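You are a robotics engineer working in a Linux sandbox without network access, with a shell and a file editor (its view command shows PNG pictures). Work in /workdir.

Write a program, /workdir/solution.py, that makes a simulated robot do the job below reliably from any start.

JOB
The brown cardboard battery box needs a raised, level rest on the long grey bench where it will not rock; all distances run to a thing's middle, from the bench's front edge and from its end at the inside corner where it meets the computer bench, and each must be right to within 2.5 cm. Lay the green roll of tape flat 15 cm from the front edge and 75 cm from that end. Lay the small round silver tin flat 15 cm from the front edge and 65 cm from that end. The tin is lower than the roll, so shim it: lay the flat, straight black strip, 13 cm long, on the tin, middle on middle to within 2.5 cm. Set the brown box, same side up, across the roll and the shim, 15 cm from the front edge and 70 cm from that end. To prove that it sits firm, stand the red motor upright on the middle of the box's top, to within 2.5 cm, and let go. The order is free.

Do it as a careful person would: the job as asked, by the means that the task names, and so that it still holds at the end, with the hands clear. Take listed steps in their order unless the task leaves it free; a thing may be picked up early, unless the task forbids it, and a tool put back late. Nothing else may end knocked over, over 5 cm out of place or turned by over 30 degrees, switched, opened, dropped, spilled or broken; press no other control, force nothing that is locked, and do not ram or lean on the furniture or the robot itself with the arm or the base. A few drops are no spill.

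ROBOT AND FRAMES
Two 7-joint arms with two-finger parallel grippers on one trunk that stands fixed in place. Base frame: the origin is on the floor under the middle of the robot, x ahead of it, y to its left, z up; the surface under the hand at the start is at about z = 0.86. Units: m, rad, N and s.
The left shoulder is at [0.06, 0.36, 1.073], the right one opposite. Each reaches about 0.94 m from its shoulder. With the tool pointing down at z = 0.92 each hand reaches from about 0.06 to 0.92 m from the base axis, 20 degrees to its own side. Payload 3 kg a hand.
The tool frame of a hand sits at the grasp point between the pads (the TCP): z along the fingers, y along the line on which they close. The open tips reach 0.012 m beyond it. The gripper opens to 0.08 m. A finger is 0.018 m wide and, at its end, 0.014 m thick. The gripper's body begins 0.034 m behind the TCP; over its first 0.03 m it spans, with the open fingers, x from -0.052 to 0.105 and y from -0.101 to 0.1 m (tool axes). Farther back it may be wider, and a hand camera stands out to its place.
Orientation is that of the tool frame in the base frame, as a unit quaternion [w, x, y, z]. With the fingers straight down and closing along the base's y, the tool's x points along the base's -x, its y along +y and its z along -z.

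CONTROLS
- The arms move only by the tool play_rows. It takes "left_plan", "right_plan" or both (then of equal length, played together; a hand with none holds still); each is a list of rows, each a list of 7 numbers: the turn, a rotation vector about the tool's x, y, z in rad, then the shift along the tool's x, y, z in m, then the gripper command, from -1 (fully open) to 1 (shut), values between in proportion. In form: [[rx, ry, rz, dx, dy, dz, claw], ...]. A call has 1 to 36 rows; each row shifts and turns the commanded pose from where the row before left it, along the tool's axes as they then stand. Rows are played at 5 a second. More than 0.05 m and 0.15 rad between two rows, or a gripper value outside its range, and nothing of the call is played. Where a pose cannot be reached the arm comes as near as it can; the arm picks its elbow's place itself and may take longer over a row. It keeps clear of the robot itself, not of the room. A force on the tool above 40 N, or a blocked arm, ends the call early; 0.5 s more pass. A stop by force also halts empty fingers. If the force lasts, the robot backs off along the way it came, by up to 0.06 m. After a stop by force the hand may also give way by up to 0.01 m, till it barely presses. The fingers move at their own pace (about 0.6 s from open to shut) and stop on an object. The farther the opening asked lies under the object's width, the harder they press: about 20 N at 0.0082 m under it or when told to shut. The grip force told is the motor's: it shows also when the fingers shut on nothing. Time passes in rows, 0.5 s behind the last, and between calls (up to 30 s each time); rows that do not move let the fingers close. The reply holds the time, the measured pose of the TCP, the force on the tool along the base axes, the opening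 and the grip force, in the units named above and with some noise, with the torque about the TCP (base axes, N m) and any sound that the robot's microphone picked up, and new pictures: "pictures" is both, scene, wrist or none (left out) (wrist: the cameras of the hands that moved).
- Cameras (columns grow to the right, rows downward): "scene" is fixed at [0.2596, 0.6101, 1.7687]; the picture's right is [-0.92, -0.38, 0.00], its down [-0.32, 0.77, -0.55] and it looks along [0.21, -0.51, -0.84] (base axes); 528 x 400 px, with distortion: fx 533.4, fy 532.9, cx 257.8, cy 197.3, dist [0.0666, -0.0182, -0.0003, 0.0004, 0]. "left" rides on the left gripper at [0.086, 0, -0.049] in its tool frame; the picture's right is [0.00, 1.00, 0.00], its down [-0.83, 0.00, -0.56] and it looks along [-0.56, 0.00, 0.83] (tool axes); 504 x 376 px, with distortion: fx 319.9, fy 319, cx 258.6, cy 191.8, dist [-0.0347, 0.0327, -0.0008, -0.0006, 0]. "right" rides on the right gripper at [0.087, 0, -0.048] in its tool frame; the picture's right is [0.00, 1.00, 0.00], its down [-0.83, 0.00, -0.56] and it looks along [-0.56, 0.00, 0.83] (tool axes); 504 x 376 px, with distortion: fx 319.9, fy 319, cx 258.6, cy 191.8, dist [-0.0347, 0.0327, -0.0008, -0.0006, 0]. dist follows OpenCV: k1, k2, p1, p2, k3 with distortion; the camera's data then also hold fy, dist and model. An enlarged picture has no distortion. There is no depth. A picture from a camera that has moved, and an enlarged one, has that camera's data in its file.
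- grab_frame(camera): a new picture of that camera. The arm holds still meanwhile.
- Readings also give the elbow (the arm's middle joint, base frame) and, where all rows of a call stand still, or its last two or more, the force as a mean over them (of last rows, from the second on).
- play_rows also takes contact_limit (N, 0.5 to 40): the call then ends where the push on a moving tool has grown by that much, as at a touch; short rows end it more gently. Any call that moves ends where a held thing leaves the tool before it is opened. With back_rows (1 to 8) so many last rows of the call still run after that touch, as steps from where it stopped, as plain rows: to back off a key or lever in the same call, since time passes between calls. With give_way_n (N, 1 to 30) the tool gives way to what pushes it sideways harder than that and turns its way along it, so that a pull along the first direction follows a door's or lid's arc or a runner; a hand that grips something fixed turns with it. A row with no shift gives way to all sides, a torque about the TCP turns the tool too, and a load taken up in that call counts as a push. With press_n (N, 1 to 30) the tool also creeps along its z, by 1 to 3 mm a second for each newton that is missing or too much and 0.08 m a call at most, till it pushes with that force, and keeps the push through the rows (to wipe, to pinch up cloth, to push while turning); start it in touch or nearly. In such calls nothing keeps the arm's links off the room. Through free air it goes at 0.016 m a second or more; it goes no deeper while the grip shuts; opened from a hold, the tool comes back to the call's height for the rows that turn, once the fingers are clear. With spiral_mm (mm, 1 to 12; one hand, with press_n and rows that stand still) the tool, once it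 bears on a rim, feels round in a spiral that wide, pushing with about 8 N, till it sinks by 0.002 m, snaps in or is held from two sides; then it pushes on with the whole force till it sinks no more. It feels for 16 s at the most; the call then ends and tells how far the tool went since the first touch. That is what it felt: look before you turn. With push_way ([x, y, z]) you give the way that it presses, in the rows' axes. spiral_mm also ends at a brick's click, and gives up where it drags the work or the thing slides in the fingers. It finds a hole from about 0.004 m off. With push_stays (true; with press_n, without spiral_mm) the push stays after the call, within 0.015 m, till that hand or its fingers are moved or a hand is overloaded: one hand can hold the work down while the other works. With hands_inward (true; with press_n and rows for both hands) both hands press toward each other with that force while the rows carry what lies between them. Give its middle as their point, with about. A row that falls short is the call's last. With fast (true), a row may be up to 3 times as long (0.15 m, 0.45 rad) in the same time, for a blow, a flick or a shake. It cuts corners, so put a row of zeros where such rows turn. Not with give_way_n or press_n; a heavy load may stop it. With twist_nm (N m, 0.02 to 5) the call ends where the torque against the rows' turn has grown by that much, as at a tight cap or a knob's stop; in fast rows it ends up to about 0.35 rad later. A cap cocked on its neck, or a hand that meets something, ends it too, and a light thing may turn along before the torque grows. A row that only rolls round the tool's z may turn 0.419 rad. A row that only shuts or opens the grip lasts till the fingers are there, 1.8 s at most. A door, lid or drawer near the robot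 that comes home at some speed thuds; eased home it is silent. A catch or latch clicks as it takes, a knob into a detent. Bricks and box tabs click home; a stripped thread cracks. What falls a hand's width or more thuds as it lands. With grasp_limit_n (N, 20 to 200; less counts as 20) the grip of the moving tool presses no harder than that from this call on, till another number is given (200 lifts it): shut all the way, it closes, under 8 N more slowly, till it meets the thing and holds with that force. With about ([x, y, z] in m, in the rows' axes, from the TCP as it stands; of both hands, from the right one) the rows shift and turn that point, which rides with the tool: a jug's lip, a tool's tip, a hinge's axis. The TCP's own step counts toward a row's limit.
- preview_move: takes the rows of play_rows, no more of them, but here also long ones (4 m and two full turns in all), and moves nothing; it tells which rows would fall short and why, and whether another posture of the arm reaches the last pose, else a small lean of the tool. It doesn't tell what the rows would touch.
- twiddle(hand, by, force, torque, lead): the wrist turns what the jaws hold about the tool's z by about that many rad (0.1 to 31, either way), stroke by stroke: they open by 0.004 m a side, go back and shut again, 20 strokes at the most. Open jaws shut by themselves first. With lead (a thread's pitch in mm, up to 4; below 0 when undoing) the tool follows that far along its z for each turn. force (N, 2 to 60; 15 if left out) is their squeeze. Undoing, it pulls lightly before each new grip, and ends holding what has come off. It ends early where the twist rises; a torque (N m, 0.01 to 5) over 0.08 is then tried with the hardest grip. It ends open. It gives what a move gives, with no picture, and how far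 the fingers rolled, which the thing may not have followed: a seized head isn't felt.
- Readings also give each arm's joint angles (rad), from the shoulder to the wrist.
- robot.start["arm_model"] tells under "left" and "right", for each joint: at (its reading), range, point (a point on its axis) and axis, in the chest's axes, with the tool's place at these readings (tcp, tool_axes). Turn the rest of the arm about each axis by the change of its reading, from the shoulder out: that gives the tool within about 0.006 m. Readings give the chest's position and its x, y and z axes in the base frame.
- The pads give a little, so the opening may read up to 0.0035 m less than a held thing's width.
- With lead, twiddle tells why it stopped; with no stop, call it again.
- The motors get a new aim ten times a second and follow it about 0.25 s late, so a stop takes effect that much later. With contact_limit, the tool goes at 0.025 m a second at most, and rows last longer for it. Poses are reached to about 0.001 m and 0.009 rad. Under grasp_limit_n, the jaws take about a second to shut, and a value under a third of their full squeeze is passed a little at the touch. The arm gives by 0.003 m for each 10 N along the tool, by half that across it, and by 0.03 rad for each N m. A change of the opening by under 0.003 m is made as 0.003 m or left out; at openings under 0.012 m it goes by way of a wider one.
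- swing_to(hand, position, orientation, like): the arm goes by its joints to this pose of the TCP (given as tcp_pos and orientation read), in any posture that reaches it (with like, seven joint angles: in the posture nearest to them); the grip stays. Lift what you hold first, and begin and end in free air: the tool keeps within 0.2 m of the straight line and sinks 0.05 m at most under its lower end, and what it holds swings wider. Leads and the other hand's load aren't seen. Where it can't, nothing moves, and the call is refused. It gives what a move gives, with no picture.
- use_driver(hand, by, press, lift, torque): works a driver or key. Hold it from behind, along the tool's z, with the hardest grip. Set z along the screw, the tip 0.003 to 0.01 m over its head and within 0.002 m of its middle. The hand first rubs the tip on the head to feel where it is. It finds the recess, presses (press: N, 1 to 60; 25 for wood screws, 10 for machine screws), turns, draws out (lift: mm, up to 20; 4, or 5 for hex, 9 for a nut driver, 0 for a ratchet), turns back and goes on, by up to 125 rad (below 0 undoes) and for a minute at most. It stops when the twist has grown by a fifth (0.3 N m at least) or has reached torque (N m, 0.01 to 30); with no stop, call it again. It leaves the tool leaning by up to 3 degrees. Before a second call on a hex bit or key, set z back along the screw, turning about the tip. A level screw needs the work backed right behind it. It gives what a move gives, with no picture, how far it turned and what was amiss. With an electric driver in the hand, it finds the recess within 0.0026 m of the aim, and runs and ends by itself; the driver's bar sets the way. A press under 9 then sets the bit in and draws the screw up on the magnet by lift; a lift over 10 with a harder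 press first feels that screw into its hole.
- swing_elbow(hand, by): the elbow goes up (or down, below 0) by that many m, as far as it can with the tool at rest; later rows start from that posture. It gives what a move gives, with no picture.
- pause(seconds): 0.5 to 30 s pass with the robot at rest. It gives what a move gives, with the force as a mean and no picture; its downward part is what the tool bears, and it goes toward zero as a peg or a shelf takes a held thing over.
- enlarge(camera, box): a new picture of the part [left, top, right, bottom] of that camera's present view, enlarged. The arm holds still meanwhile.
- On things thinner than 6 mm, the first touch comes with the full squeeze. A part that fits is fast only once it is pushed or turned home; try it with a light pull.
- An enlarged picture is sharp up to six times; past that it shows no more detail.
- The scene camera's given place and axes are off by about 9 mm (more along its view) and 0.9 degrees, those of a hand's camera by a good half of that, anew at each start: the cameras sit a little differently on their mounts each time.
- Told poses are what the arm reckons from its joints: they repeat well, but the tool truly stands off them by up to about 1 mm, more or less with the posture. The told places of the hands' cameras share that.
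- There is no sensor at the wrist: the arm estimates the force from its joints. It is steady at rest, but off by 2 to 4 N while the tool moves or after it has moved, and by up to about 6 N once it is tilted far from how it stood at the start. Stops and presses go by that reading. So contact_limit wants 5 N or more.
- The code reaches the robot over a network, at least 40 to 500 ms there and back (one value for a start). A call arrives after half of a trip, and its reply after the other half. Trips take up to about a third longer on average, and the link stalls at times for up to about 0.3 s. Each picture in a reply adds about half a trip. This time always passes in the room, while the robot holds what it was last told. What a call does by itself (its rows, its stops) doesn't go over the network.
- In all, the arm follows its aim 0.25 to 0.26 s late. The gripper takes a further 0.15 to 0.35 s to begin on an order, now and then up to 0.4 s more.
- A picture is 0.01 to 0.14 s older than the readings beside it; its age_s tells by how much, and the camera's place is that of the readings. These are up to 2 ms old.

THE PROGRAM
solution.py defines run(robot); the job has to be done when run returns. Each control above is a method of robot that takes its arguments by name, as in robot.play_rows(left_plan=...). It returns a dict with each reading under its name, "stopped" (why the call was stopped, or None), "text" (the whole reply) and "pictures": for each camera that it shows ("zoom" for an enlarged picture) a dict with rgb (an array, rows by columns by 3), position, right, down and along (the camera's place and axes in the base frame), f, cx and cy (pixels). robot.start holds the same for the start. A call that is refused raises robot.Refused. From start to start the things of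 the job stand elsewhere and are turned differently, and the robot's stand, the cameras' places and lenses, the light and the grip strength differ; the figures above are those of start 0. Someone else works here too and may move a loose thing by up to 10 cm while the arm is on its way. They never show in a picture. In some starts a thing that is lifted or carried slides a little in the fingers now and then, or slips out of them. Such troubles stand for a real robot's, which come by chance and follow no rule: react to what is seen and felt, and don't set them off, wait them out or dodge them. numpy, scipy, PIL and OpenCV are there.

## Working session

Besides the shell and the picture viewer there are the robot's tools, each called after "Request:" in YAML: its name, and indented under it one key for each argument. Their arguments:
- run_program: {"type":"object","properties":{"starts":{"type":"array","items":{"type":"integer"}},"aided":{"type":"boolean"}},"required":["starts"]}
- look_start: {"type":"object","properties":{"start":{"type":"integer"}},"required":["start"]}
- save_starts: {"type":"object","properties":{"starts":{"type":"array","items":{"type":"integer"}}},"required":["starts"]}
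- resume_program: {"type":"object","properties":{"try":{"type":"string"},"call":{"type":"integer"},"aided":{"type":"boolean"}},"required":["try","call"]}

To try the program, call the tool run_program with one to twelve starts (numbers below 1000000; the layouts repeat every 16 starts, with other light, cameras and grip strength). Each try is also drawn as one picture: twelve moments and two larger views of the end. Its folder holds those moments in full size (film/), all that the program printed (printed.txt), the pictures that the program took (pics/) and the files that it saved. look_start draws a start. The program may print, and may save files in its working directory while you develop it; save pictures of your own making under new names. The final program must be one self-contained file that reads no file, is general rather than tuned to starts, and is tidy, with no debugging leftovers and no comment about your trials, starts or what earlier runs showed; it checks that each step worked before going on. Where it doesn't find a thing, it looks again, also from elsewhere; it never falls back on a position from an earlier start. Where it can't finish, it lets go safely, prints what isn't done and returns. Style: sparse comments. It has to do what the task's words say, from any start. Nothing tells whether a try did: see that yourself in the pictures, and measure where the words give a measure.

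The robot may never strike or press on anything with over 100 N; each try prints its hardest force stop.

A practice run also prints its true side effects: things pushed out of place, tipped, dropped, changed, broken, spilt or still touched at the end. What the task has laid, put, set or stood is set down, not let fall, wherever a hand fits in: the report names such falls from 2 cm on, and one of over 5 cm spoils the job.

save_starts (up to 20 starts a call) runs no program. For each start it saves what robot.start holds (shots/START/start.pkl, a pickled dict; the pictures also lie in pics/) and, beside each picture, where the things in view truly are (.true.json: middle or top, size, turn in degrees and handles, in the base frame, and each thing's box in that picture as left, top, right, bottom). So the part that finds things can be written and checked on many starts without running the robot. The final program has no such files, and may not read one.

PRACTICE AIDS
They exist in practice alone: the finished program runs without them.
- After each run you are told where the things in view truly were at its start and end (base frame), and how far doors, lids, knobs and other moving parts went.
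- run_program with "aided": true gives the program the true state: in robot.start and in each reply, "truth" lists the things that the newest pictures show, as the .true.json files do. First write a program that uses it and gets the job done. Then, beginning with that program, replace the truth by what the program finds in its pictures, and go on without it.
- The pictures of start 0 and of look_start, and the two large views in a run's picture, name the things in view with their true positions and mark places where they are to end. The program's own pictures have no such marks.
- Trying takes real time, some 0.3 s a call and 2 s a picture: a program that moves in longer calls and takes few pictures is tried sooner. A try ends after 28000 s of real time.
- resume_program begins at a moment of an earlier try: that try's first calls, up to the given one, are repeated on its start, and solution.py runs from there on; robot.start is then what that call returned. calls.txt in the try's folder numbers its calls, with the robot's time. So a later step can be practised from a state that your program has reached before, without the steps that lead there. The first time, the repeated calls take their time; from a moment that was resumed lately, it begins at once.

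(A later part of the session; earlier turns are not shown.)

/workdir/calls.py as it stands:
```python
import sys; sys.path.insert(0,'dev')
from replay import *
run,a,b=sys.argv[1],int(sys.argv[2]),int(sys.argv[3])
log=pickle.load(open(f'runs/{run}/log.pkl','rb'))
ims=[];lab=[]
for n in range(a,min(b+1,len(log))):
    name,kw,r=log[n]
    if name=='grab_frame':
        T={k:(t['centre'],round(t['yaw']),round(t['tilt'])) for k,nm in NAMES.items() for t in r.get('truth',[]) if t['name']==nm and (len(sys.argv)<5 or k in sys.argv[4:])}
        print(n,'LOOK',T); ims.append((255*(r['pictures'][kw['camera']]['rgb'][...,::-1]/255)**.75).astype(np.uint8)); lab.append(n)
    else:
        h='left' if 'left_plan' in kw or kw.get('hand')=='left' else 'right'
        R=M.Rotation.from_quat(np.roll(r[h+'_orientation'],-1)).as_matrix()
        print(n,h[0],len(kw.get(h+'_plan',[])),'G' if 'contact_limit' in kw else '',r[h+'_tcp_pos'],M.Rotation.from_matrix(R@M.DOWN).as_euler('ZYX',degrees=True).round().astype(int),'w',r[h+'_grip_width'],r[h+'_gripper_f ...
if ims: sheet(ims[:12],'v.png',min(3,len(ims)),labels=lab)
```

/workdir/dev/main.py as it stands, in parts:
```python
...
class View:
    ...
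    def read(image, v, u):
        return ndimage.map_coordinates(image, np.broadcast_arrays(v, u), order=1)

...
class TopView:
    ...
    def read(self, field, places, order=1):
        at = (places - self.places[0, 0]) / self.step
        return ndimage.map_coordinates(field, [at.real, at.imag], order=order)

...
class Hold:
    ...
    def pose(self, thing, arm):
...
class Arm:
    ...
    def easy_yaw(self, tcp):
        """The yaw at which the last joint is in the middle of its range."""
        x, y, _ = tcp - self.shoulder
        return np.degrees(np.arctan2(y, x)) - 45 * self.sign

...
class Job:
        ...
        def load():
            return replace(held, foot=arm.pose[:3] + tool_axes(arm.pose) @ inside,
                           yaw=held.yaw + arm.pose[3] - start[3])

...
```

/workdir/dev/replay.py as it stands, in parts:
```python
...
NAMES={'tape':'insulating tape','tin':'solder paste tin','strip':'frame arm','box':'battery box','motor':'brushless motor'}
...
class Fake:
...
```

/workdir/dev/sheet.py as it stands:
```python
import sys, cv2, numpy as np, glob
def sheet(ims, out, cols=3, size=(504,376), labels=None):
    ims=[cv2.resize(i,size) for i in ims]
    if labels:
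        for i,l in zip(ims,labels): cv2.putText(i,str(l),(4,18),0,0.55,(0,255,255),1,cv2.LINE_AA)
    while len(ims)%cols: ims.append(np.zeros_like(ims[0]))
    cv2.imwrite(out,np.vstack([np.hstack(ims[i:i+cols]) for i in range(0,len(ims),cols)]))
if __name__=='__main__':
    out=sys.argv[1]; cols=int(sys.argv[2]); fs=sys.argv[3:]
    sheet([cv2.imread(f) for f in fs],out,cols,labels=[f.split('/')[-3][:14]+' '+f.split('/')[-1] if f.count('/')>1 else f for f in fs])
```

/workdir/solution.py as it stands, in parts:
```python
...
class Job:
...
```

Request:
run_program:
  starts: [6,8,9]
  aided: true

```text
start 6: the program ran to its end; ended at 843 s after 381 calls; force stops 0; side effects: st frame arm tipped; picture: runs/010_start6/film.png
truly, at the start (base frame, m): insulating tape middle [0.5, 0.03, 0.869], turned 180.0 degrees; solder paste tin middle [0.52, -0.12, 0.867], turned 180.0 degrees; frame arm middle [0.29, 0.05, 0.862], turned -90.0 degrees; battery box middle [0.465, 0.38, 1.01], turned -176.0 degrees; brushless motor middle [0.492, -0.25, 0.879], turned 180.0 degrees; black mapping drone second propeller middle [0.62, 0.18, 1.001], turned to 0.0 degrees (shut 0.0, open 360.0); black mapping drone first propeller middle [0.29, 0.18, 1.001], turned to -0.0 degrees (shut 0.0, open 360.0); black mapping drone middle [0.455, 0.38, 0.927], turned 180.0 degrees; grey inspection drone first propeller middle [0.575, 0.585, 1.12], turned to 0.0 degrees (shut 0.0, open 360.0); grey inspection drone fourth propeller middle [0.335, 0.585, 1.12], turned to 0.0 degrees (shut 0.0, open 360.0); telemetry radio middle [0.56, -0.513, 1.02], turned 180.0 degrees; black mapping drone third propeller middle [0.62, 0.58, 1.001], turned to 0.0 degrees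 (shut 0.0, open 360.0); gimbal box middle [0.51, -0.5, 0.915], turned -178.0 degrees
truly, at the end (base frame, m): insulating tape middle [0.353, -0.078, 0.87], turned 165.0 degrees; solder paste tin middle [0.349, -0.178, 0.867], turned 165.0 degrees; frame arm middle [0.358, -0.176, 0.876], turned 0.0 degrees; battery box middle [0.351, -0.127, 0.909], turned 90.0 degrees; brushless motor middle [0.345, -0.126, 0.958], turned 165.0 degrees; grey inspection drone fourth propeller middle [0.335, 0.585, 1.12], turned to 0.0 degrees (shut 0.0, open 360.0); telemetry radio middle [0.56, -0.513, 1.02], turned 180.0 degrees; black mapping drone middle [0.455, 0.38, 0.927], turned -180.0 degrees; black mapping drone first propeller middle [0.29, 0.179, 1.001], turned to -0.1 degrees (shut 0.0, open 360.0); gimbal box middle [0.51, -0.5, 0.915], turned -178.0 degrees; black mapping drone third propeller middle [0.62, 0.58, 1.001], turned to -0.1 degrees (shut 0.0, open 360.0); speed controller middle [0.29, -0.44, 0.865], turned -150.0 degrees; black mapping drone second propeller middle [0.62, 0.18, 1.001], turned to -0.1 degrees (shut 0.0, open 360.0)
truly, parts that move: black mapping drone second propeller turns from 0 (shut) to 360 (open) degrees: 0 at the start, -0.1 to 0 on the way, -0.1 at the end; black mapping drone first propeller turns from 0 (shut) to 360 (open) degrees: -0 at the start, -0.1 to -0 on the way, -0.1 at the end; grey inspection drone first propeller turns from 0 (shut) to 360 (open) degrees: 0 at the start, 0 to 0 on the way, 0 at the end; grey inspection drone fourth propeller turns from 0 (shut) to 360 (open) degrees: 0 at the start, 0 to 0 on the way, 0 at the end; black mapping drone third propeller turns from 0 (shut) to 360 (open) degrees: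 0 at the start, -0.1 to 0 on the way, -0.1 at the end; black mapping drone fourth propeller turns from 0 (shut) to 360 (open) degrees: -0 at the start, -0 to -0 on the way, -0 at the end; copier copy button slides from 0 (shut) to 4 (open) mm: -0 at the start, -0 to -0 on the way, -0 at the end
Setback: the strip slipped out of the fingers.
STOP 126 left stopped in row 5 (left hand): the held thing  [0.4713, 0.286, 1.0882] [0.2, -1.7, -2.0] 0.0
Setback: the box slipped out of the fingers.
Setback: the motor slipped out of the fingers.
STOP 281 left stopped in row 3 (left hand): the held thing  [0.5005, -0.0276, 0.9343] [1.5, -1.4, -1.0] 0.0598
Setback: the box slipped out of the fingers.
Setback: the strip is not where it was.
The job is done.
#33 tin r y30>15 l0 s0 c0.0 h4 #49 strip r y90>0 l0 s-23 c2.8 h5 DROP0.87#57 #69 strip l y-158>0 l0 s-48 c3.2 h5 #86 strip l y-0>0 l0 s0 c0.0 h5 #103 tape l y-15>-30 l0 s0 c0.0 h3 #119 box l y4>-90 l0 s0 c0.4 h21 #133 box l y-10>-90 l0 s0 c0.3 h21 #149 motor r y0>0 l0 s0 c0.0 h11 DROP0.63#156 #167 box r y90>90 l0 s0 c5.8 h6 #183 box l y-90>-90 l0 s0 c4.5 h6 #199 box r y90>90 l0 s0 c4.6 h6 #214 box r y90>90 l0 s0 c4.5 h6 #230 box l y-90>-90 l0 s0 c5.5 h6 #245 box l y-90>-90 l0 s0 c5.3 h6 #260 box l y-90>-90 l0 s0 c4.9 h6 #275 box l y-90>-90 l0 s0 c5.1 #298 strip l y-1>-1 l0 s-23 c2.3 h5 #316 motor r y15>90 l-12 s0 c2.6 h3 #333 strip l y1>0 l0 s0 c2.0 h5 #350 box l y-90>-90 l0 s0 c0.4 h5 #366 motor r y150>60 l0 s0 c0.8 h11 t=843

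start 8: the program ran to its end; ended at 445 s after 183 calls; force stops 0; side effects: tan battery tipped; tan battery was dropped, not set down; battery box was let fall 16 cm into its place; picture: runs/010_start8/film.png
truly, at the start (base frame, m): insulating tape middle [0.5, 0.03, 0.869], turned 180.0 degrees; solder paste tin middle [0.52, -0.12, 0.867], turned 180.0 degrees; frame arm middle [0.29, 0.05, 0.862], turned -90.0 degrees; battery box middle [0.465, 0.38, 1.01], turned -176.0 degrees; brushless motor middle [0.492, -0.25, 0.879], turned 180.0 degrees; black mapping drone second propeller middle [0.62, 0.18, 1.001], turned to 0.0 degrees (shut 0.0, open 360.0); black mapping drone middle [0.455, 0.38, 0.927], turned 180.0 degrees; grey inspection drone first propeller middle [0.575, 0.585, 1.12], turned to 0.0 degrees (shut 0.0, open 360.0); black mapping drone first propeller middle [0.29, 0.18, 1.001], turned to -0.0 degrees (shut 0.0, open 360.0); telemetry radio middle [0.56, -0.513, 1.02], turned 180.0 degrees; black mapping drone third propeller middle [0.62, 0.58, 1.001], turned to 0.0 degrees (shut 0.0, open 360.0); grey inspection drone fourth propeller middle [0.335, 0.585, 1.12], turned to 0.0 degrees (shut 0.0, open 360.0); gimbal box middle [0.51, -0.5, 0.915], turned -178.0 degrees
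truly, at the end (base frame, m): insulating tape middle [0.35, -0.08, 0.869], turned -165.0 degrees; solder paste tin middle [0.348, -0.181, 0.867], turned 164.0 degrees; frame arm middle [0.35, -0.18, 0.876], turned 0.0 degrees; battery box middle [0.4, 0.169, 0.897], turned 173.0 degrees; brushless motor middle [0.492, -0.25, 0.879], turned 180.0 degrees; grey inspection drone fourth propeller middle [0.376, 0.542, 1.12], turned to -3.8 degrees (shut 0.0, open 360.0); grey inspection drone first propeller middle [0.607, 0.609, 1.12], turned to -1.5 degrees (shut 0.0, open 360.0); black mapping drone fourth propeller middle [0.29, 0.583, 1.001], turned to -0.0 degrees (shut 0.0, open 360.0); telemetry radio middle [0.56, -0.513, 1.02], turned 180.0 degrees; black mapping drone middle [0.455, 0.383, 0.927], turned -180.0 degrees; black mapping drone first propeller middle [0.291, 0.183, 1.001], turned to -0.0 degrees (shut 0.0, open 360.0); gimbal box middle [0.51, -0.5, 0.915], turned -178.0 degrees; black mapping drone third propeller middle [0.62, 0.583, 1.001], turned to -0.0 degrees (shut 0.0, open 360.0); grey inspection drone middle [0.435, 0.767, 0.986], turned -74.0 degrees; speed controller middle [0.29, -0.44, 0.865], turned -150.0 degrees; black mapping drone second propeller middle [0.621, 0.183, 1.001], turned to -0.0 degrees (shut 0.0, open 360.0)
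truly, parts that move: black mapping drone second propeller turns from 0 (shut) to 360 (open) degrees: 0 at the start, -0.1 to 0 on the way, -0 at the end; grey inspection drone first propeller turns from 0 (shut) to 360 (open) degrees: 0 at the start, -1.5 to 0 on the way, -1.5 at the end; black mapping drone first propeller turns from 0 (shut) to 360 (open) degrees: -0 at the start, -0.1 to -0 on the way, -0 at the end; black mapping drone third propeller turns from 0 (shut) to 360 (open) degrees: 0 at the start, -0.1 to 0 on the way, -0 at the end; grey inspection drone fourth propeller turns from 0 (shut) to 360 (open) degrees: 0 at the start, -51.6 to 0 on the way, -3.8 at the end; black mapping drone fourth propeller turns from 0 (shut) to 360 (open) degrees: -0 at the start, -0.1 to -0 on the way, -0 at the end; copier copy button slides from 0 (shut) to 4 (open) mm: -0 at the start, -0 to -0 on the way, -0 at the end
Setback: the strip slipped out of the fingers.
Setback: the strip is not where it was.
Setback: the box slipped out of the fingers.
Setback: the box is not where it was.
Setback: the right hand met something on its way down.
STOP 157 left stopped in row 3 (left hand): the arm was blo [0.3964, 0.1697, 0.9437] [1.3, -1.0, 0.6] 0.0797
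Setback: the left hand met something on its way down.
Setback: the right hand met something on its way down.
STOP 173 left stopped in row 6 (left hand): the arm was blo [0.3947, 0.1677, 0.9386] [0.7, -1.5, 0.7] 0.0797
Setback: the left hand met something on its way down.
Setback: the right hand met something on its way down.
Not done: box, motor.
#33 tin r y30>15 l0 s0 c0.0 h3 #49 strip r y90>0 l0 s-23 c3.0 h5 DROP0.78#57 #69 strip l y-159>0 l0 s-48 c3.2 #81 strip l y-159>0 l0 s-48 c3.2 h5 #98 tape l y15>30 l0 s0 c0.0 h4 #114 box l y4>-90 l0 s0 c0.4 h20 DROP0.30#121 #145 box r y173>90 l0 s0 c22.8 #153 box l y-187>-90 l0 s0 c25.1 #161 box r y173>90 l0 s0 c26.7 #169 box l y-187>-90 l0 s0 c27.8 #177 box r y173>90 l0 s0 c29.7 t=445

start 9: the program ran to its end; ended at 507 s after 231 calls; force stops 0; side effects: none; picture: runs/010_start9/film.png
truly, at the start (base frame, m): insulating tape middle [0.5, 0.08, 0.869], turned 180.0 degrees; solder paste tin middle [0.52, -0.07, 0.867], turned 180.0 degrees; frame arm middle [0.29, 0.1, 0.862], turned -90.0 degrees; battery box middle [0.465, 0.43, 1.01], turned -176.0 degrees; brushless motor middle [0.492, -0.2, 0.879], turned 180.0 degrees; black mapping drone second propeller middle [0.62, 0.23, 1.001], turned to 0.0 degrees (shut 0.0, open 360.0); black mapping drone first propeller middle [0.29, 0.23, 1.001], turned to -0.0 degrees (shut 0.0, open 360.0); telemetry radio middle [0.56, -0.463, 1.02], turned 180.0 degrees; black mapping drone middle [0.455, 0.43, 0.927], turned 180.0 degrees; gimbal box middle [0.51, -0.45, 0.915], turned -178.0 degrees; grey inspection drone first propeller middle [0.575, 0.635, 1.12], turned to 0.0 degrees (shut 0.0, open 360.0); grey inspection drone fourth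 propeller middle [0.335, 0.635, 1.12], turned to 0.0 degrees (shut 0.0, open 360.0)
truly, at the end (base frame, m): insulating tape middle [0.348, -0.029, 0.87], turned 164.0 degrees; solder paste tin middle [0.347, -0.128, 0.867], turned 164.0 degrees; frame arm middle [0.351, -0.129, 0.876], turned -180.0 degrees; battery box middle [0.348, -0.078, 0.909], turned 90.0 degrees; brushless motor middle [0.34, -0.077, 0.958], turned 165.0 degrees; grey inspection drone fourth propeller middle [0.335, 0.635, 1.12], turned to 0.0 degrees (shut 0.0, open 360.0); grey inspection drone first propeller middle [0.575, 0.635, 1.12], turned to 0.0 degrees (shut 0.0, open 360.0); telemetry radio middle [0.56, -0.463, 1.02], turned 180.0 degrees; black mapping drone first propeller middle [0.29, 0.23, 1.001], turned to -0.0 degrees (shut 0.0, open 360.0); black mapping drone fourth propeller middle [0.29, 0.63, 1.001], turned to -0.0 degrees (shut 0.0, open 360.0); black mapping drone middle [0.455, 0.43, 0.927], turned 180.0 degrees; gimbal box middle [0.51, -0.45, 0.915], turned -178.0 degrees; black mapping drone second propeller middle [0.62, 0.23, 1.001], turned to -0.0 degrees (shut 0.0, open 360.0); black mapping drone third propeller middle [0.62, 0.63, 1.001], turned to -0.0 degrees (shut 0.0, open 360.0); speed controller middle [0.29, -0.39, 0.865], turned -150.0 degrees
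truly, parts that move: black mapping drone second propeller turns from 0 (shut) to 360 (open) degrees: 0 at the start, 0 to 0 on the way, -0 at the end; black mapping drone first propeller turns from 0 (shut) to 360 (open) degrees: -0 at the start, -0 to -0 on the way, -0 at the end; grey inspection drone first propeller turns from 0 (shut) to 360 (open) degrees: 0 at the start, 0 to 0 on the way, 0 at the end; grey inspection drone fourth propeller turns from 0 (shut) to 360 (open) degrees: 0 at the start, 0 to 0 on the way, 0 at the end; black mapping drone fourth propeller turns from 0 (shut) to 360 (open) degrees: -0 at the start, -0 to -0 on the way, -0 at the end; black mapping drone third propeller turns from 0 (shut) to 360 (open) degrees: 0 at the start, 0 to 0 on the way, -0 at the end; copier copy button slides from 0 (shut) to 4 (open) mm: -0 at the start, -0 to -0 on the way, -0 at the end; copier power button slides from 0 (shut) to 4 (open) mm: -0 at the start, -0 to -0 on the way, -0 at the end
Setback: the strip slipped out of the fingers.
Setback: the strip is not where it was.
Setback: the box slipped out of the fingers.
Setback: the strip is not where it was.
Setback: the right hand met something on its way down.
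STOP 209 right stopped in row 3 (right hand): the held thing [0.476, -0.1416, 0.929] [-0.1, 0.1, 1.1] 0.0318
Setback: the motor slipped out of the fingers.
The job is done.
#33 tin r y30>15 l0 s0 c0.0 h4 #49 strip r y90>-0 l0 s-23 c2.0 h5 DROP0.72#57 #68 strip r y27>-0 l0 s23 c1.9 #79 strip l y27>-0 l0 s-23 c0.5 h5 #96 tape l y-15>-30 l0 s0 c0.0 h3 #112 box l y4>-90 l0 s0 c0.4 h20 DROP0.92#119 #132 strip l y0>1 l0 s-48 c9.1 #143 box r y79>79 l0 s0 c7.6 #151 box l y-101>-101 l0 s0 c7.2 h4 #170 tape l y-15>-30 l0 s0 c0.0 h4 #187 box r y79>90 l0 s0 c0.4 h5 #202 motor r y0>-0 l0 s0 c0.0 h11 #216 motor r y15>-0 l0 s0 c0.0 h12 t=507
```

```bash
cd /workdir && python calls.py 010_start6 56 330 strip box motor | grep -E "LOOK" | cut -c1-190 | awk 'NR<14 || NR%3==0'; python calls.py 010_start6 156 182 >/dev/null
```

```text
66 LOOK {'strip': ([0.334, -0.114, 0.862], -158, 180), 'box': ([0.465, 0.38, 1.01], -176, 0), 'motor': ([0.492, -0.25, 0.879], 180, 0)}
69 LOOK {'strip': ([0.334, -0.114, 0.862], -158, 180), 'box': ([0.465, 0.38, 1.01], -176, 0), 'motor': ([0.492, -0.25, 0.879], 180, 0)}
73 LOOK {'strip': ([0.334, -0.114, 0.862], -158, 180), 'box': ([0.465, 0.38, 1.01], -176, 0), 'motor': ([0.492, -0.25, 0.879], 180, 0)}
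84 LOOK {'strip': ([0.365, -0.178, 0.876], 0, 180), 'box': ([0.465, 0.38, 1.01], -176, 0), 'motor': ([0.492, -0.25, 0.879], 180, 0)}
86 LOOK {'strip': ([0.365, -0.178, 0.876], 0, 180), 'box': ([0.465, 0.38, 1.01], -176, 0), 'motor': ([0.492, -0.25, 0.879], 180, 0)}
90 LOOK {'strip': ([0.365, -0.178, 0.876], 0, 180), 'box': ([0.465, 0.38, 1.01], -176, 0), 'motor': ([0.492, -0.25, 0.879], 180, 0)}
101 LOOK {'strip': ([0.349, -0.179, 0.876], 0, 180), 'box': ([0.465, 0.38, 1.01], -176, 0), 'motor': ([0.492, -0.25, 0.879], 180, 0)}
103 LOOK {'strip': ([0.349, -0.179, 0.876], 0, 180), 'box': ([0.465, 0.38, 1.01], -176, 0), 'motor': ([0.492, -0.25, 0.879], 180, 0)}
106 LOOK {'strip': ([0.349, -0.179, 0.876], 0, 180), 'box': ([0.465, 0.38, 1.01], -176, 0), 'motor': ([0.492, -0.25, 0.879], 180, 0)}
117 LOOK {'strip': ([0.349, -0.179, 0.876], 0, 180), 'box': ([0.465, 0.38, 1.01], -176, 0), 'motor': ([0.492, -0.25, 0.879], 180, 0)}
119 LOOK {'strip': ([0.349, -0.179, 0.876], 0, 180), 'box': ([0.465, 0.38, 1.01], -176, 0), 'motor': ([0.492, -0.25, 0.879], 180, 0)}
122 LOOK {'strip': ([0.349, -0.179, 0.876], 0, 180), 'box': ([0.465, 0.38, 1.01], -176, 0), 'motor': ([0.492, -0.25, 0.879], 180, 0)}
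131 LOOK {'strip': ([0.349, -0.179, 0.876], 0, 180), 'box': ([0.469, 0.338, 1.01], 170, 0), 'motor': ([0.492, -0.25, 0.879], 180, 0)}
136 LOOK {'strip': ([0.349, -0.179, 0.876], 0, 180), 'box': ([0.469, 0.338, 1.01], 170, 0), 'motor': ([0.492, -0.25, 0.879], 180, 0)}
152 LOOK {'strip': ([0.349, -0.18, 0.876], 0, 180), 'box': ([0.351, -0.129, 0.909], 90, 0), 'motor': ([0.492, -0.25, 0.879], 180, 0)}
170 LOOK {'strip': ([0.349, -0.18, 0.876], 0, 180), 'box': ([0.351, -0.129, 0.909], 90, 0), 'motor': ([0.423, -0.147, 0.879], 180, 0)}
186 LOOK {'strip': ([0.35, -0.18, 0.876], 0, 180), 'box': ([0.5, -0.028, 0.89], 90, 0), 'motor': ([0.423, -0.147, 0.879], 180, 0)}
202 LOOK {'strip': ([0.35, -0.18, 0.876], 0, 180), 'box': ([0.35, -0.128, 0.909], 90, 0), 'motor': ([0.423, -0.147, 0.879], 180, 0)}
217 LOOK {'strip': ([0.351, -0.18, 0.876], 0, 180), 'box': ([0.501, -0.027, 0.89], 90, 0), 'motor': ([0.423, -0.147, 0.879], 180, 0)}
233 LOOK {'strip': ([0.352, -0.18, 0.876], 0, 180), 'box': ([0.351, -0.128, 0.909], 90, 0), 'motor': ([0.423, -0.147, 0.879], 180, 0)}
248 LOOK {'strip': ([0.351, -0.18, 0.876], 0, 180), 'box': ([0.501, -0.007, 0.89], 90, 0), 'motor': ([0.423, -0.147, 0.879], 180, 0)}
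263 LOOK {'strip': ([0.352, -0.18, 0.876], 0, 180), 'box': ([0.351, -0.127, 0.909], 90, 0), 'motor': ([0.423, -0.147, 0.879], 180, 0)}
278 LOOK {'strip': ([0.353, -0.18, 0.877], 0, 180), 'box': ([0.5, -0.028, 0.89], 90, 0), 'motor': ([0.423, -0.147, 0.879], 180, 0)}
292 LOOK {'strip': ([0.353, -0.18, 0.877], 0, 180), 'box': ([0.5, -0.028, 0.89], 90, 0), 'motor': ([0.423, -0.147, 0.879], 180, 0)}
302 LOOK {'strip': ([0.353, -0.18, 0.877], 0, 180), 'box': ([0.5, -0.028, 0.89], 90, 0), 'motor': ([0.423, -0.147, 0.879], 180, 0)}
319 LOOK {'strip': ([0.3, -0.308, 0.862], 1, 180), 'box': ([0.5, -0.028, 0.89], 90, 0), 'motor': ([0.423, -0.147, 0.879], 180, 0)}
```

View /workdir/v.png

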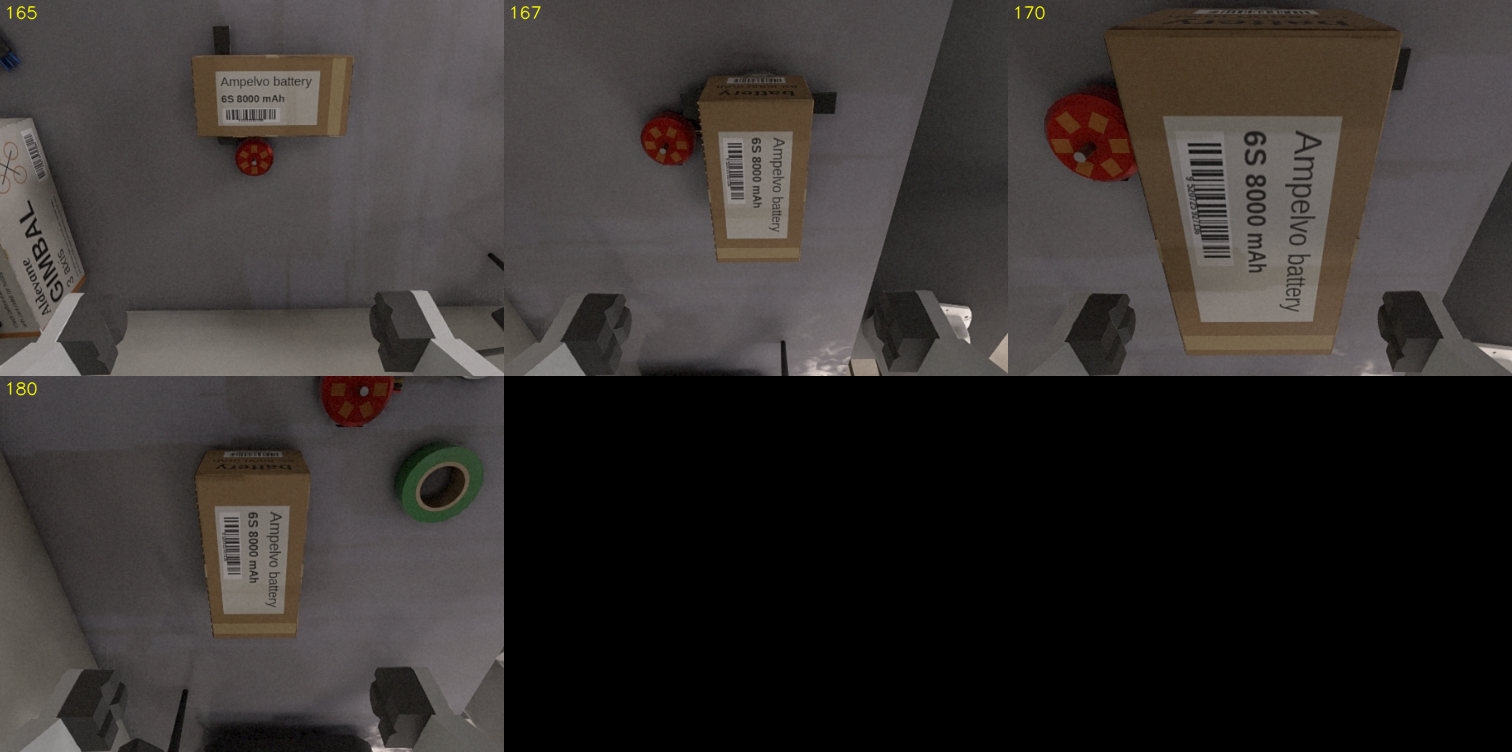

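```bash
cd /workdir && cp solution.py dev/sol_010.py && cat > trace.py <<'EOF'
"""trace.py SOLUTION RUN FROM TO [names]: beliefs against truth, replayed with the built program."""
import sys,os,importlib; sys.path.insert(0,'/workdir/dev'); sys.path.insert(0,'/workdir')
from replay import Fake,End,NAMES,np
S=importlib.import_module(sys.argv[1]); run=sys.argv[2]; a,b=int(sys.argv[3]),int(sys.argv[4]); names=sys.argv[5:] or S.ORDER
r=Fake(run,b); os.chdir('/tmp')
old=S.Job.observe
def obs(self,arm,ns):
    old(self,arm,ns)
    T={k:t for k,nm in NAMES.items() for t in r.log[r.n][2].get('truth',[]) if t['name']==nm}
    s=''
    for n in names:
        if n in ns and n in self.things:
            t=self.things[n]; e=(t.middle-T[n]['centre'])*1000 if n in T else np.full(3,np.nan)
            s+=' | %s%s e(%.0f %.0f %.0f) y%.0f t%.0f s%.2f'%(n,'?'*(n in self.unsure),*e,t.yaw,t.tilt,t.score)
    if s and r.n>=a: print(r.n,s)
S.Job.observe=obs
try: S.run(r)
except End as e: pass
EOF
python trace.py sol_010 010_start6 160 200 box motor | grep -v '^#'; python calls.py 010_start8 120 146 box | cut -c1-130;  python trace.py sol_010 010_start8 120 146 box | grep -v '^#'
```

```text
Setback: the strip slipped out of the fingers.
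STOP 126 left stopped in row 5 (left hand): the held thing  [0.4713, 0.286, 1.0882] [0.2, -1.7, -2.0] 0.0
Setback: the box slipped out of the fingers.
Setback: the motor slipped out of the fingers.
165  | box e(0 -0 0) y90 t0 s0.97 | motor e(6 -0 0) y0 t0 s0.85
167  | box e(0 1 -1) y90 t0 s0.96
170  | box e(0 1 -0) y90 t0 s0.99
180  | box e(1 1 -0) y90 t0 s0.98 | motor e(9 -1 0) y0 t0 s0.93
183  | box e(1 -0 -1) y90 t0 s0.99
186  | box e(1 -0 -0) y90 t0 s0.99
196  | box e(1 -0 -1) y90 t0 s0.98 | motor e(9 -2 0) y0 t0 s0.81
199  | box e(0 1 -1) y90 t0 s0.96
120 l 3  [0.4645, 0.3809, 1.0561] [4 0 0] w 0.075 31.3 F [1.2, 0.3, -8.9] 
121 l 9  [0.4725, 0.2251, 1.0712] [-49   0   0] w 0.075 30.9 F [0.1, -0.2, -7.6] 
122 l 3  [0.472, 0.2251, 1.0716] [-50   0   0] w 0.08 0.1 F [0.7, -0.5, 0.0] 
123 l 2  [0.472, 0.225, 1.0715] [-50   0   0] w 0.08 0.0 F [0.8, -0.3, 0.1] 
124 l 2  [0.4722, 0.2251, 1.1212] [-50   0   0] w 0.08 0.1 F [0.6, -0.8, -0.2] 
125 l 3  [0.4722, 0.2251, 1.1213] [-50   0   0] w 0.0 23.5 F [0.7, -0.9, 0.1] 
126 l 3  [0.4722, 0.2251, 1.1213] [-50   0   0] w 0.0121 0.0 F [0.7, -0.9, 0.1] 
127 l 5  [0.473, 0.2247, 1.2021] [-50   0   0] w 0.0121 0.0 F [0.9, -0.9, -0.8] 
128 l 3  [0.4728, 0.2247, 1.2019] [-50   0   0] w 0.0797 0.1 F [0.6, -1.0, -0.7] 
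129 l 10  [0.422, 0.2254, 1.1899] [ 0 10  0] w 0.0797 0.0 F [0.7, 0.0, 0.1] 
130 LOOK {'box': ([0.4, 0.169, 0.897], 173, 90)}
131 l 12  [0.4537, 0.1773, 1.1898] [70 10  0] w 0.0797 0.2 F [0.9, -0.2, 0.6] 
132 LOOK {'box': ([0.4, 0.169, 0.897], 173, 90)}
133 l 22  [0.4561, 0.2719, 1.1895] [-70  10   0] w 0.0797 0.1 F [0.2, 0.4, 2.2] 
134 LOOK {'box': ([0.4, 0.169, 0.897], 173, 90)}
135 l 13  [0.3796, 0.4199, 1.2901] [0 0 0] w 0.0797 0.0 F [0.7, -1.1, 1.2] 
136 r 9  [0.4, -0.0794, 1.1891] [ 0 10  0] w 0.08 0.1 F [1.2, 1.2, -0.8] 
137 LOOK {'box': ([0.4, 0.169, 0.897], 173, 90)}
138 r 27  [0.4542, 0.1643, 1.0852] [174   0   0] w 0.08 0.1 F [1.6, 1.6, -0.7] 
139 LOOK {'box': ([0.4, 0.169, 0.897], 173, 90)}
140 r 25  [0.3786, -0.4199, 1.2891] [0 0 0] w 0.08 0.0 F [1.2, 1.0, -0.4] 
141 l 7  [0.3493, 0.1713, 1.1891] [ 0 10  0] w 0.0797 0.2 F [0.2, 0.2, 0.3] 
142 LOOK {'box': ([0.4, 0.169, 0.897], 173, 90)}
143 l 7  [0.3824, 0.4201, 1.2895] [0 0 0] w 0.0797 0.1 F [1.5, -1.7, -0.1] 
144 r 25  [0.4506, 0.17, 1.0871] [173   0   0] w 0.08 0.2 F [0.6, 1.7, -1.6] 
145 LOOK {'box': ([0.4, 0.169, 0.897], 173, 90)}
146 r 3  [0.398, 0.176, 1.0777] [173   0   0] w 0.08 0.1 F [0.0, 1.2, -0.1] 
Setback: the strip slipped out of the fingers.
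Setback: the strip is not where it was.
Setback: the box slipped out of the fingers.
130  | box? e(72 56 214) y-50 t0 s0.98
132  | box? e(72 56 214) y-50 t0 s0.98
134  | box? e(72 56 214) y-50 t0 s0.98
137  | box e(0 2 7) y-7 t0 s0.97
139  | box? e(0 2 7) y-7 t0 s0.97
Setback: the box is not where it was.
142  | box e(-1 7 11) y-7 t0 s0.89
145  | box? e(-1 7 11) y-7 t0 s0.89
```

View /workdir/v.png

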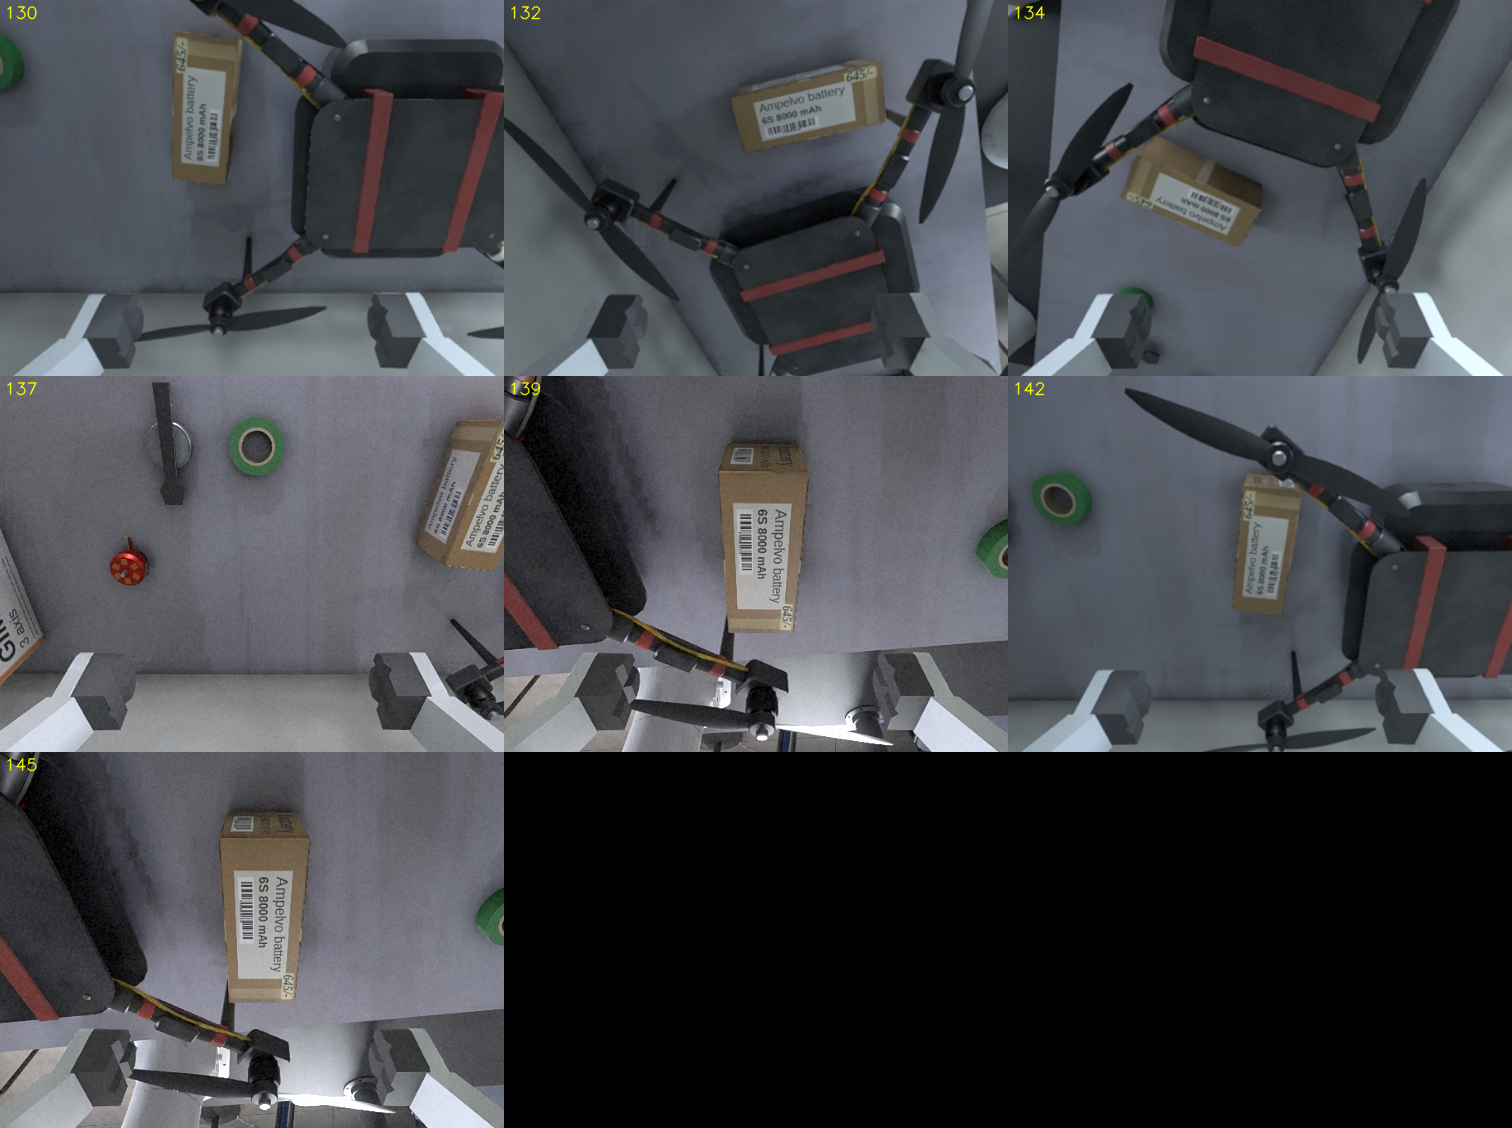

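```bash
cd /workdir && python - <<'EOF'
import pickle,glob,numpy as np
log=pickle.load(open('runs/010_start8/log.pkl','rb'))
for n in range(144,184):
    name,kw,r=log[n]
    g=[(t['name'][5:],t['centre']) for t in r.get('truth',[]) if t['name'] in('grey inspection drone fourth propeller','tan battery')]
    if name=='play_rows' and 'left_plan' in kw: print(n,r['left_tcp_pos'],'elbow',r['left_elbow'],r['left_joint angles'],r.get('sound'),g)
    elif g: print(n,g)
print(log[157][2]['text'][:900])
for f in sorted(glob.glob('runs/0[01]*/log.pkl'))[-12:]:
    log=pickle.load(open(f,'rb'))
    if not isinstance(log[0],tuple): continue
    s=f[5:17]
    for h in('left','right'):
        E=np.array([r[h+'_elbow']+[n] for n,(_,_,r) in enumerate(log) if h+'_elbow' in r]); s+='  %s %s'%(h,E[E[:,2].argmin()].round(2).tolist())
    print(s)
EOF
```

```text
144 [('inspection drone fourth propeller', [0.335, 0.585, 1.12])]
145 [('inspection drone fourth propeller', [0.335, 0.585, 1.12])]
146 [('inspection drone fourth propeller', [0.335, 0.585, 1.12])]
147 [('inspection drone fourth propeller', [0.335, 0.585, 1.12])]
148 [('inspection drone fourth propeller', [0.335, 0.585, 1.12])]
149 [('inspection drone fourth propeller', [0.335, 0.585, 1.12])]
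150 [('inspection drone fourth propeller', [0.335, 0.585, 1.12])]
151 [('inspection drone fourth propeller', [0.335, 0.585, 1.12])]
152 [0.4517, 0.1617, 1.0603] elbow [0.2701, 0.5899, 1.1699] [2.068, -1.37, -1.14, 2.321, -1.121, 1.74, -1.943] None [('inspection drone fourth propeller', [0.374, 0.54, 1.12])]
153 [('inspection drone fourth propeller', [0.374, 0.54, 1.12])]
154 [0.3978, 0.1679, 1.0502] elbow [0.248, 0.612, 1.1623] [1.977, -1.407, -1.089, 2.492, -1.091, 1.717, -1.857] None [('inspection drone fourth propeller', [0.374, 0.54, 1.12])]
155 [0.3978, 0.1683, 0.9466] elbow [0.2401, 0.6219, 1.149] [1.916, -1.384, -1.349, 2.611, -1.286, 1.517, -1.862] None [('inspection drone fourth propeller', [0.377, 0.526, 1.113])]
156 [('inspection drone fourth propeller', [0.377, 0.526, 1.113])]
157 [0.3964, 0.1697, 0.9437] elbow [0.2389, 0.6232, 1.147] [1.913, -1.391, -1.354, 2.62, -1.297, 1.518, -1.861] None [('inspection drone fourth propeller', [0.379, 0.52, 1.11])]
158 [0.3953, 0.1699, 1.0398] elbow [0.237, 0.6159, 1.1739] [1.936, -1.365, -1.11, 2.519, -1.077, 1.655, -1.881] None [('inspection drone fourth propeller', [0.375, 0.541, 1.12])]
159 [0.3813, 0.4198, 1.2891] elbow [-0.0471, 0.5331, 1.3279] [0.806, -0.883, -0.539, 2.107, -0.419, 1.817, 0.337] None [('inspection drone fourth propeller', [0.375, 0.541, 1.12])]
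160 [('inspection drone fourth propeller', [0.375, 0.541, 1.12])]
161 [('inspection drone fourth propeller', [0.375, 0.541, 1.12])]
162 [('inspection drone fourth propeller', [0.375, 0.541, 1.12])]
163 [('inspection drone fourth propeller', [0.375, 0.541, 1.12])]
164 [('inspection drone fourth propeller', [0.375, 0.541, 1.12])]
165 [('inspection drone fourth propeller', [0.375, 0.541, 1.12])]
166 [('inspection drone fourth propeller', [0.375, 0.541, 1.12])]
167 [('inspection drone fourth propeller', [0.375, 0.541, 1.12])]
168 [0.4513, 0.1633, 1.0644] elbow [0.2569, 0.5909, 1.1931] [2.026, -1.292, -1.141, 2.327, -1.072, 1.679, -1.972] None [('inspection drone fourth propeller', [0.375, 0.541, 1.12])]
169 [('inspection drone fourth propeller', [0.375, 0.541, 1.12])]
170 [0.3992, 0.1703, 1.056] elbow [0.2348, 0.614, 1.1811] [1.937, -1.347, -1.079, 2.489, -1.045, 1.667, -1.901] None [('inspection drone fourth propeller', [0.375, 0.541, 1.12])]
171 [0.3991, 0.1702, 0.9511] elbow [0.2379, 0.6209, 1.1551] [1.913, -1.37, -1.335, 2.606, -1.269, 1.518, -1.868] None [('inspection drone fourth propeller', [0.375, 0.541, 1.12])]
172 [('inspection drone fourth propeller', [0.375, 0.541, 1.12])]
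173 [0.3947, 0.1677, 0.9386] elbow [0.2398, 0.6202, 1.155] [1.918, -1.361, -1.365, 2.627, -1.302, 1.496, -1.855] None [('inspection drone fourth propeller', [0.377, 0.536, 1.117])]
174 [0.3936, 0.1678, 1.0392] elbow [0.2339, 0.614, 1.1821] [1.93, -1.335, -1.107, 2.524, -1.068, 1.639, -1.883] None [('inspection drone fourth propeller', [0.376, 0.542, 1.12])]
175 [0.3801, 0.4202, 1.2896] elbow [-0.0501, 0.5288, 1.3301] [0.787, -0.876, -0.531, 2.107, -0.408, 1.817, 0.326] None [('inspection drone fourth propeller', [0.376, 0.542, 1.12])]
176 [('inspection drone fourth propeller', [0.376, 0.542, 1.12])]
177 [('inspection drone fourth propeller', [0.376, 0.542, 1.12])]
178 [('inspection drone fourth propeller', [0.376, 0.542, 1.12])]
179 [('inspection drone fourth propeller', [0.376, 0.542, 1.12])]
180 [('inspection drone fourth propeller', [0.376, 0.542, 1.12])]
181 [('inspection drone fourth propeller', [0.376, 0.542, 1.12])]
182 [('inspection drone fourth propeller', [0.376, 0.542, 1.12])]
183 [('inspection drone fourth propeller', [0.376, 0.542, 1.12])]
time_s: 366.9
left_tcp_pos: [0.3964, 0.1697, 0.9437]
left_orientation: [0.001, 0.998, -0.061, 0.001]
left_force: [1.3, -1.0, 0.6]
left_torque: [0.1, 0.14, -0.05]
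left_grip_width: 0.0797
left_gripper_force: 0.1
left_joint angles: [1.913, -1.391, -1.354, 2.62, -1.297, 1.518, -1.861]
left_elbow: [0.2389, 0.6232, 1.147]
right_tcp_pos: [0.3782, -0.4188, 1.2908]
right_orientation: [0.003, 0.001, 1.0, -0.002]
right_force: [1.9, 0.8, 0.0]
right_torque: [-0.06, 0.21, -0.09]
right_grip_width: 0.08
right_gripper_force: 0.1
right_joint angles: [-0.145, -0.688, -0.023, 2.138, -0.017, 1.686, -0.162]
right_elbow: [-0.076, -0.342, 1.37]
left joints allow a turn about the tool's z of: [1.745, -4.538]
the left forearm leant on something, up to 21 N
chest position: [-0.0003, -0.0001, 1.073]
chest axes: [[1.0, 0.0, 0.0001], [0.0, 1.0, 0.0], [-0.0001, 0.0, 1.0]]
stops so far: 1
stopped in row 3 (left hand): 
007_start12/  left [0.27, 0.21, 1.28, 99.0]  right [0.33, -0.27, 1.24, 40.0]
008_start12/  left [0.26, 0.2, 1.28, 96.0]  right [0.31, -0.28, 1.27, 38.0]
008_start14/  left [0.22, 0.15, 1.26, 93.0]  right [0.33, -0.28, 1.24, 62.0]
008_start4/l  left [-0.18, 0.39, 1.29, 7.0]  right [-0.17, -0.42, 1.3, 20.0]
008_start5/l  left [-0.17, 0.41, 1.3, 7.0]  right [-0.19, -0.37, 1.29, 20.0]
009_start14/  left [0.3, 0.28, 1.28, 109.0]  right [-0.18, -0.4, 1.29, 20.0]
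009_start2/l  left [0.35, 0.28, 1.21, 98.0]  right [-0.18, -0.4, 1.29, 20.0]
009_start3/l  left [-0.17, 0.41, 1.3, 7.0]  right [-0.18, -0.39, 1.29, 20.0]
009_start5/l  left [0.24, 0.17, 1.27, 92.0]  right [-0.19, -0.37, 1.29, 20.0]
010_start6/l  left [0.17, 0.11, 1.25, 338.0]  right [-0.17, -0.41, 1.3, 20.0]
010_start8/l  left [0.24, 0.62, 1.15, 157.0]  right [-0.18, -0.39, 1.29, 20.0]
010_start9/l  left [-0.18, 0.39, 1.29, 7.0]  right [-0.17, -0.41, 1.3, 20.0]
```

```bash
cd /workdir && python - <<'EOF'
import pickle,glob,numpy as np,sys
sys.path.insert(0,'dev'); import main as M
rows=[]
for f in sorted(glob.glob('runs/0[01]*/log.pkl')):
    log=pickle.load(open(f,'rb'))
    if not isinstance(log[0],tuple) or f<'runs/007': continue
    class R: start=log[0][2]
    arms=[M.Arm(R,'left'),M.Arm(R,'right')]
    for name,kw,r in log:
        for a in arms:
            if a.side+'_plan' in kw:
                a.read(r); e=r[a.side+'_elbow']
                rows.append((a.sign,(a.pose[3]-a.easy_yaw(a.pose[:3]))*a.sign,e[0],e[1]*a.sign,e[2],a.pose[2],r[a.side+'_joint angles'][6]*a.sign))
R=np.array(rows)
for lo in range(-150,160,20):
    m=(R[:,1]>=lo)&(R[:,1]<lo+20)
    if m.any():
        i=R[m][R[m,4].argmin()]; print(lo,m.sum(),'lowest elbow',i[2:5].round(2),'tcp z %.2f j7 %.2f'%(i[5],i[6]),'max y %.2f'%R[m,3].max(), 'left' if i[0]>0 else 'right')
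EOF
```

```text
-130 11 lowest elbow [0.24 0.62 1.15] tcp z 0.94 j7 -1.86 max y 0.62 left
-110 20 lowest elbow [0.01 0.42 1.39] tcp z 1.04 j7 2.58 max y 0.42 right
-90 29 lowest elbow [0.35 0.28 1.21] tcp z 0.89 j7 -1.52 max y 0.38 left
-70 20 lowest elbow [0.19 0.22 1.34] tcp z 0.87 j7 -1.71 max y 0.28 left
-50 1 lowest elbow [0.05 0.41 1.4 ] tcp z 1.04 j7 1.41 max y 0.41 right
-30 47 lowest elbow [0.09 0.53 1.35] tcp z 1.19 j7 -0.48 max y 0.53 left
-10 204 lowest elbow [0.27 0.21 1.28] tcp z 0.92 j7 -0.47 max y 0.47 left
10 172 lowest elbow [0.33 0.33 1.25] tcp z 0.92 j7 0.11 max y 0.53 left
30 400 lowest elbow [0.07 0.65 1.22] tcp z 1.02 j7 0.82 max y 0.65 left
50 334 lowest elbow [0.33 0.28 1.24] tcp z 0.88 j7 -0.15 max y 0.50 right
70 256 lowest elbow [0.31 0.28 1.27] tcp z 0.88 j7 -0.70 max y 0.48 right
90 128 lowest elbow [0.22 0.15 1.26] tcp z 0.89 j7 0.82 max y 0.41 left
110 93 lowest elbow [0.17 0.11 1.25] tcp z 0.87 j7 1.32 max y 0.36 left
130 40 lowest elbow [-0.05  0.16  1.3 ] tcp z 0.87 j7 1.02 max y 0.45 left
150 1 lowest elbow [0.12 0.27 1.38] tcp z 1.14 j7 1.95 max y 0.27 left
```

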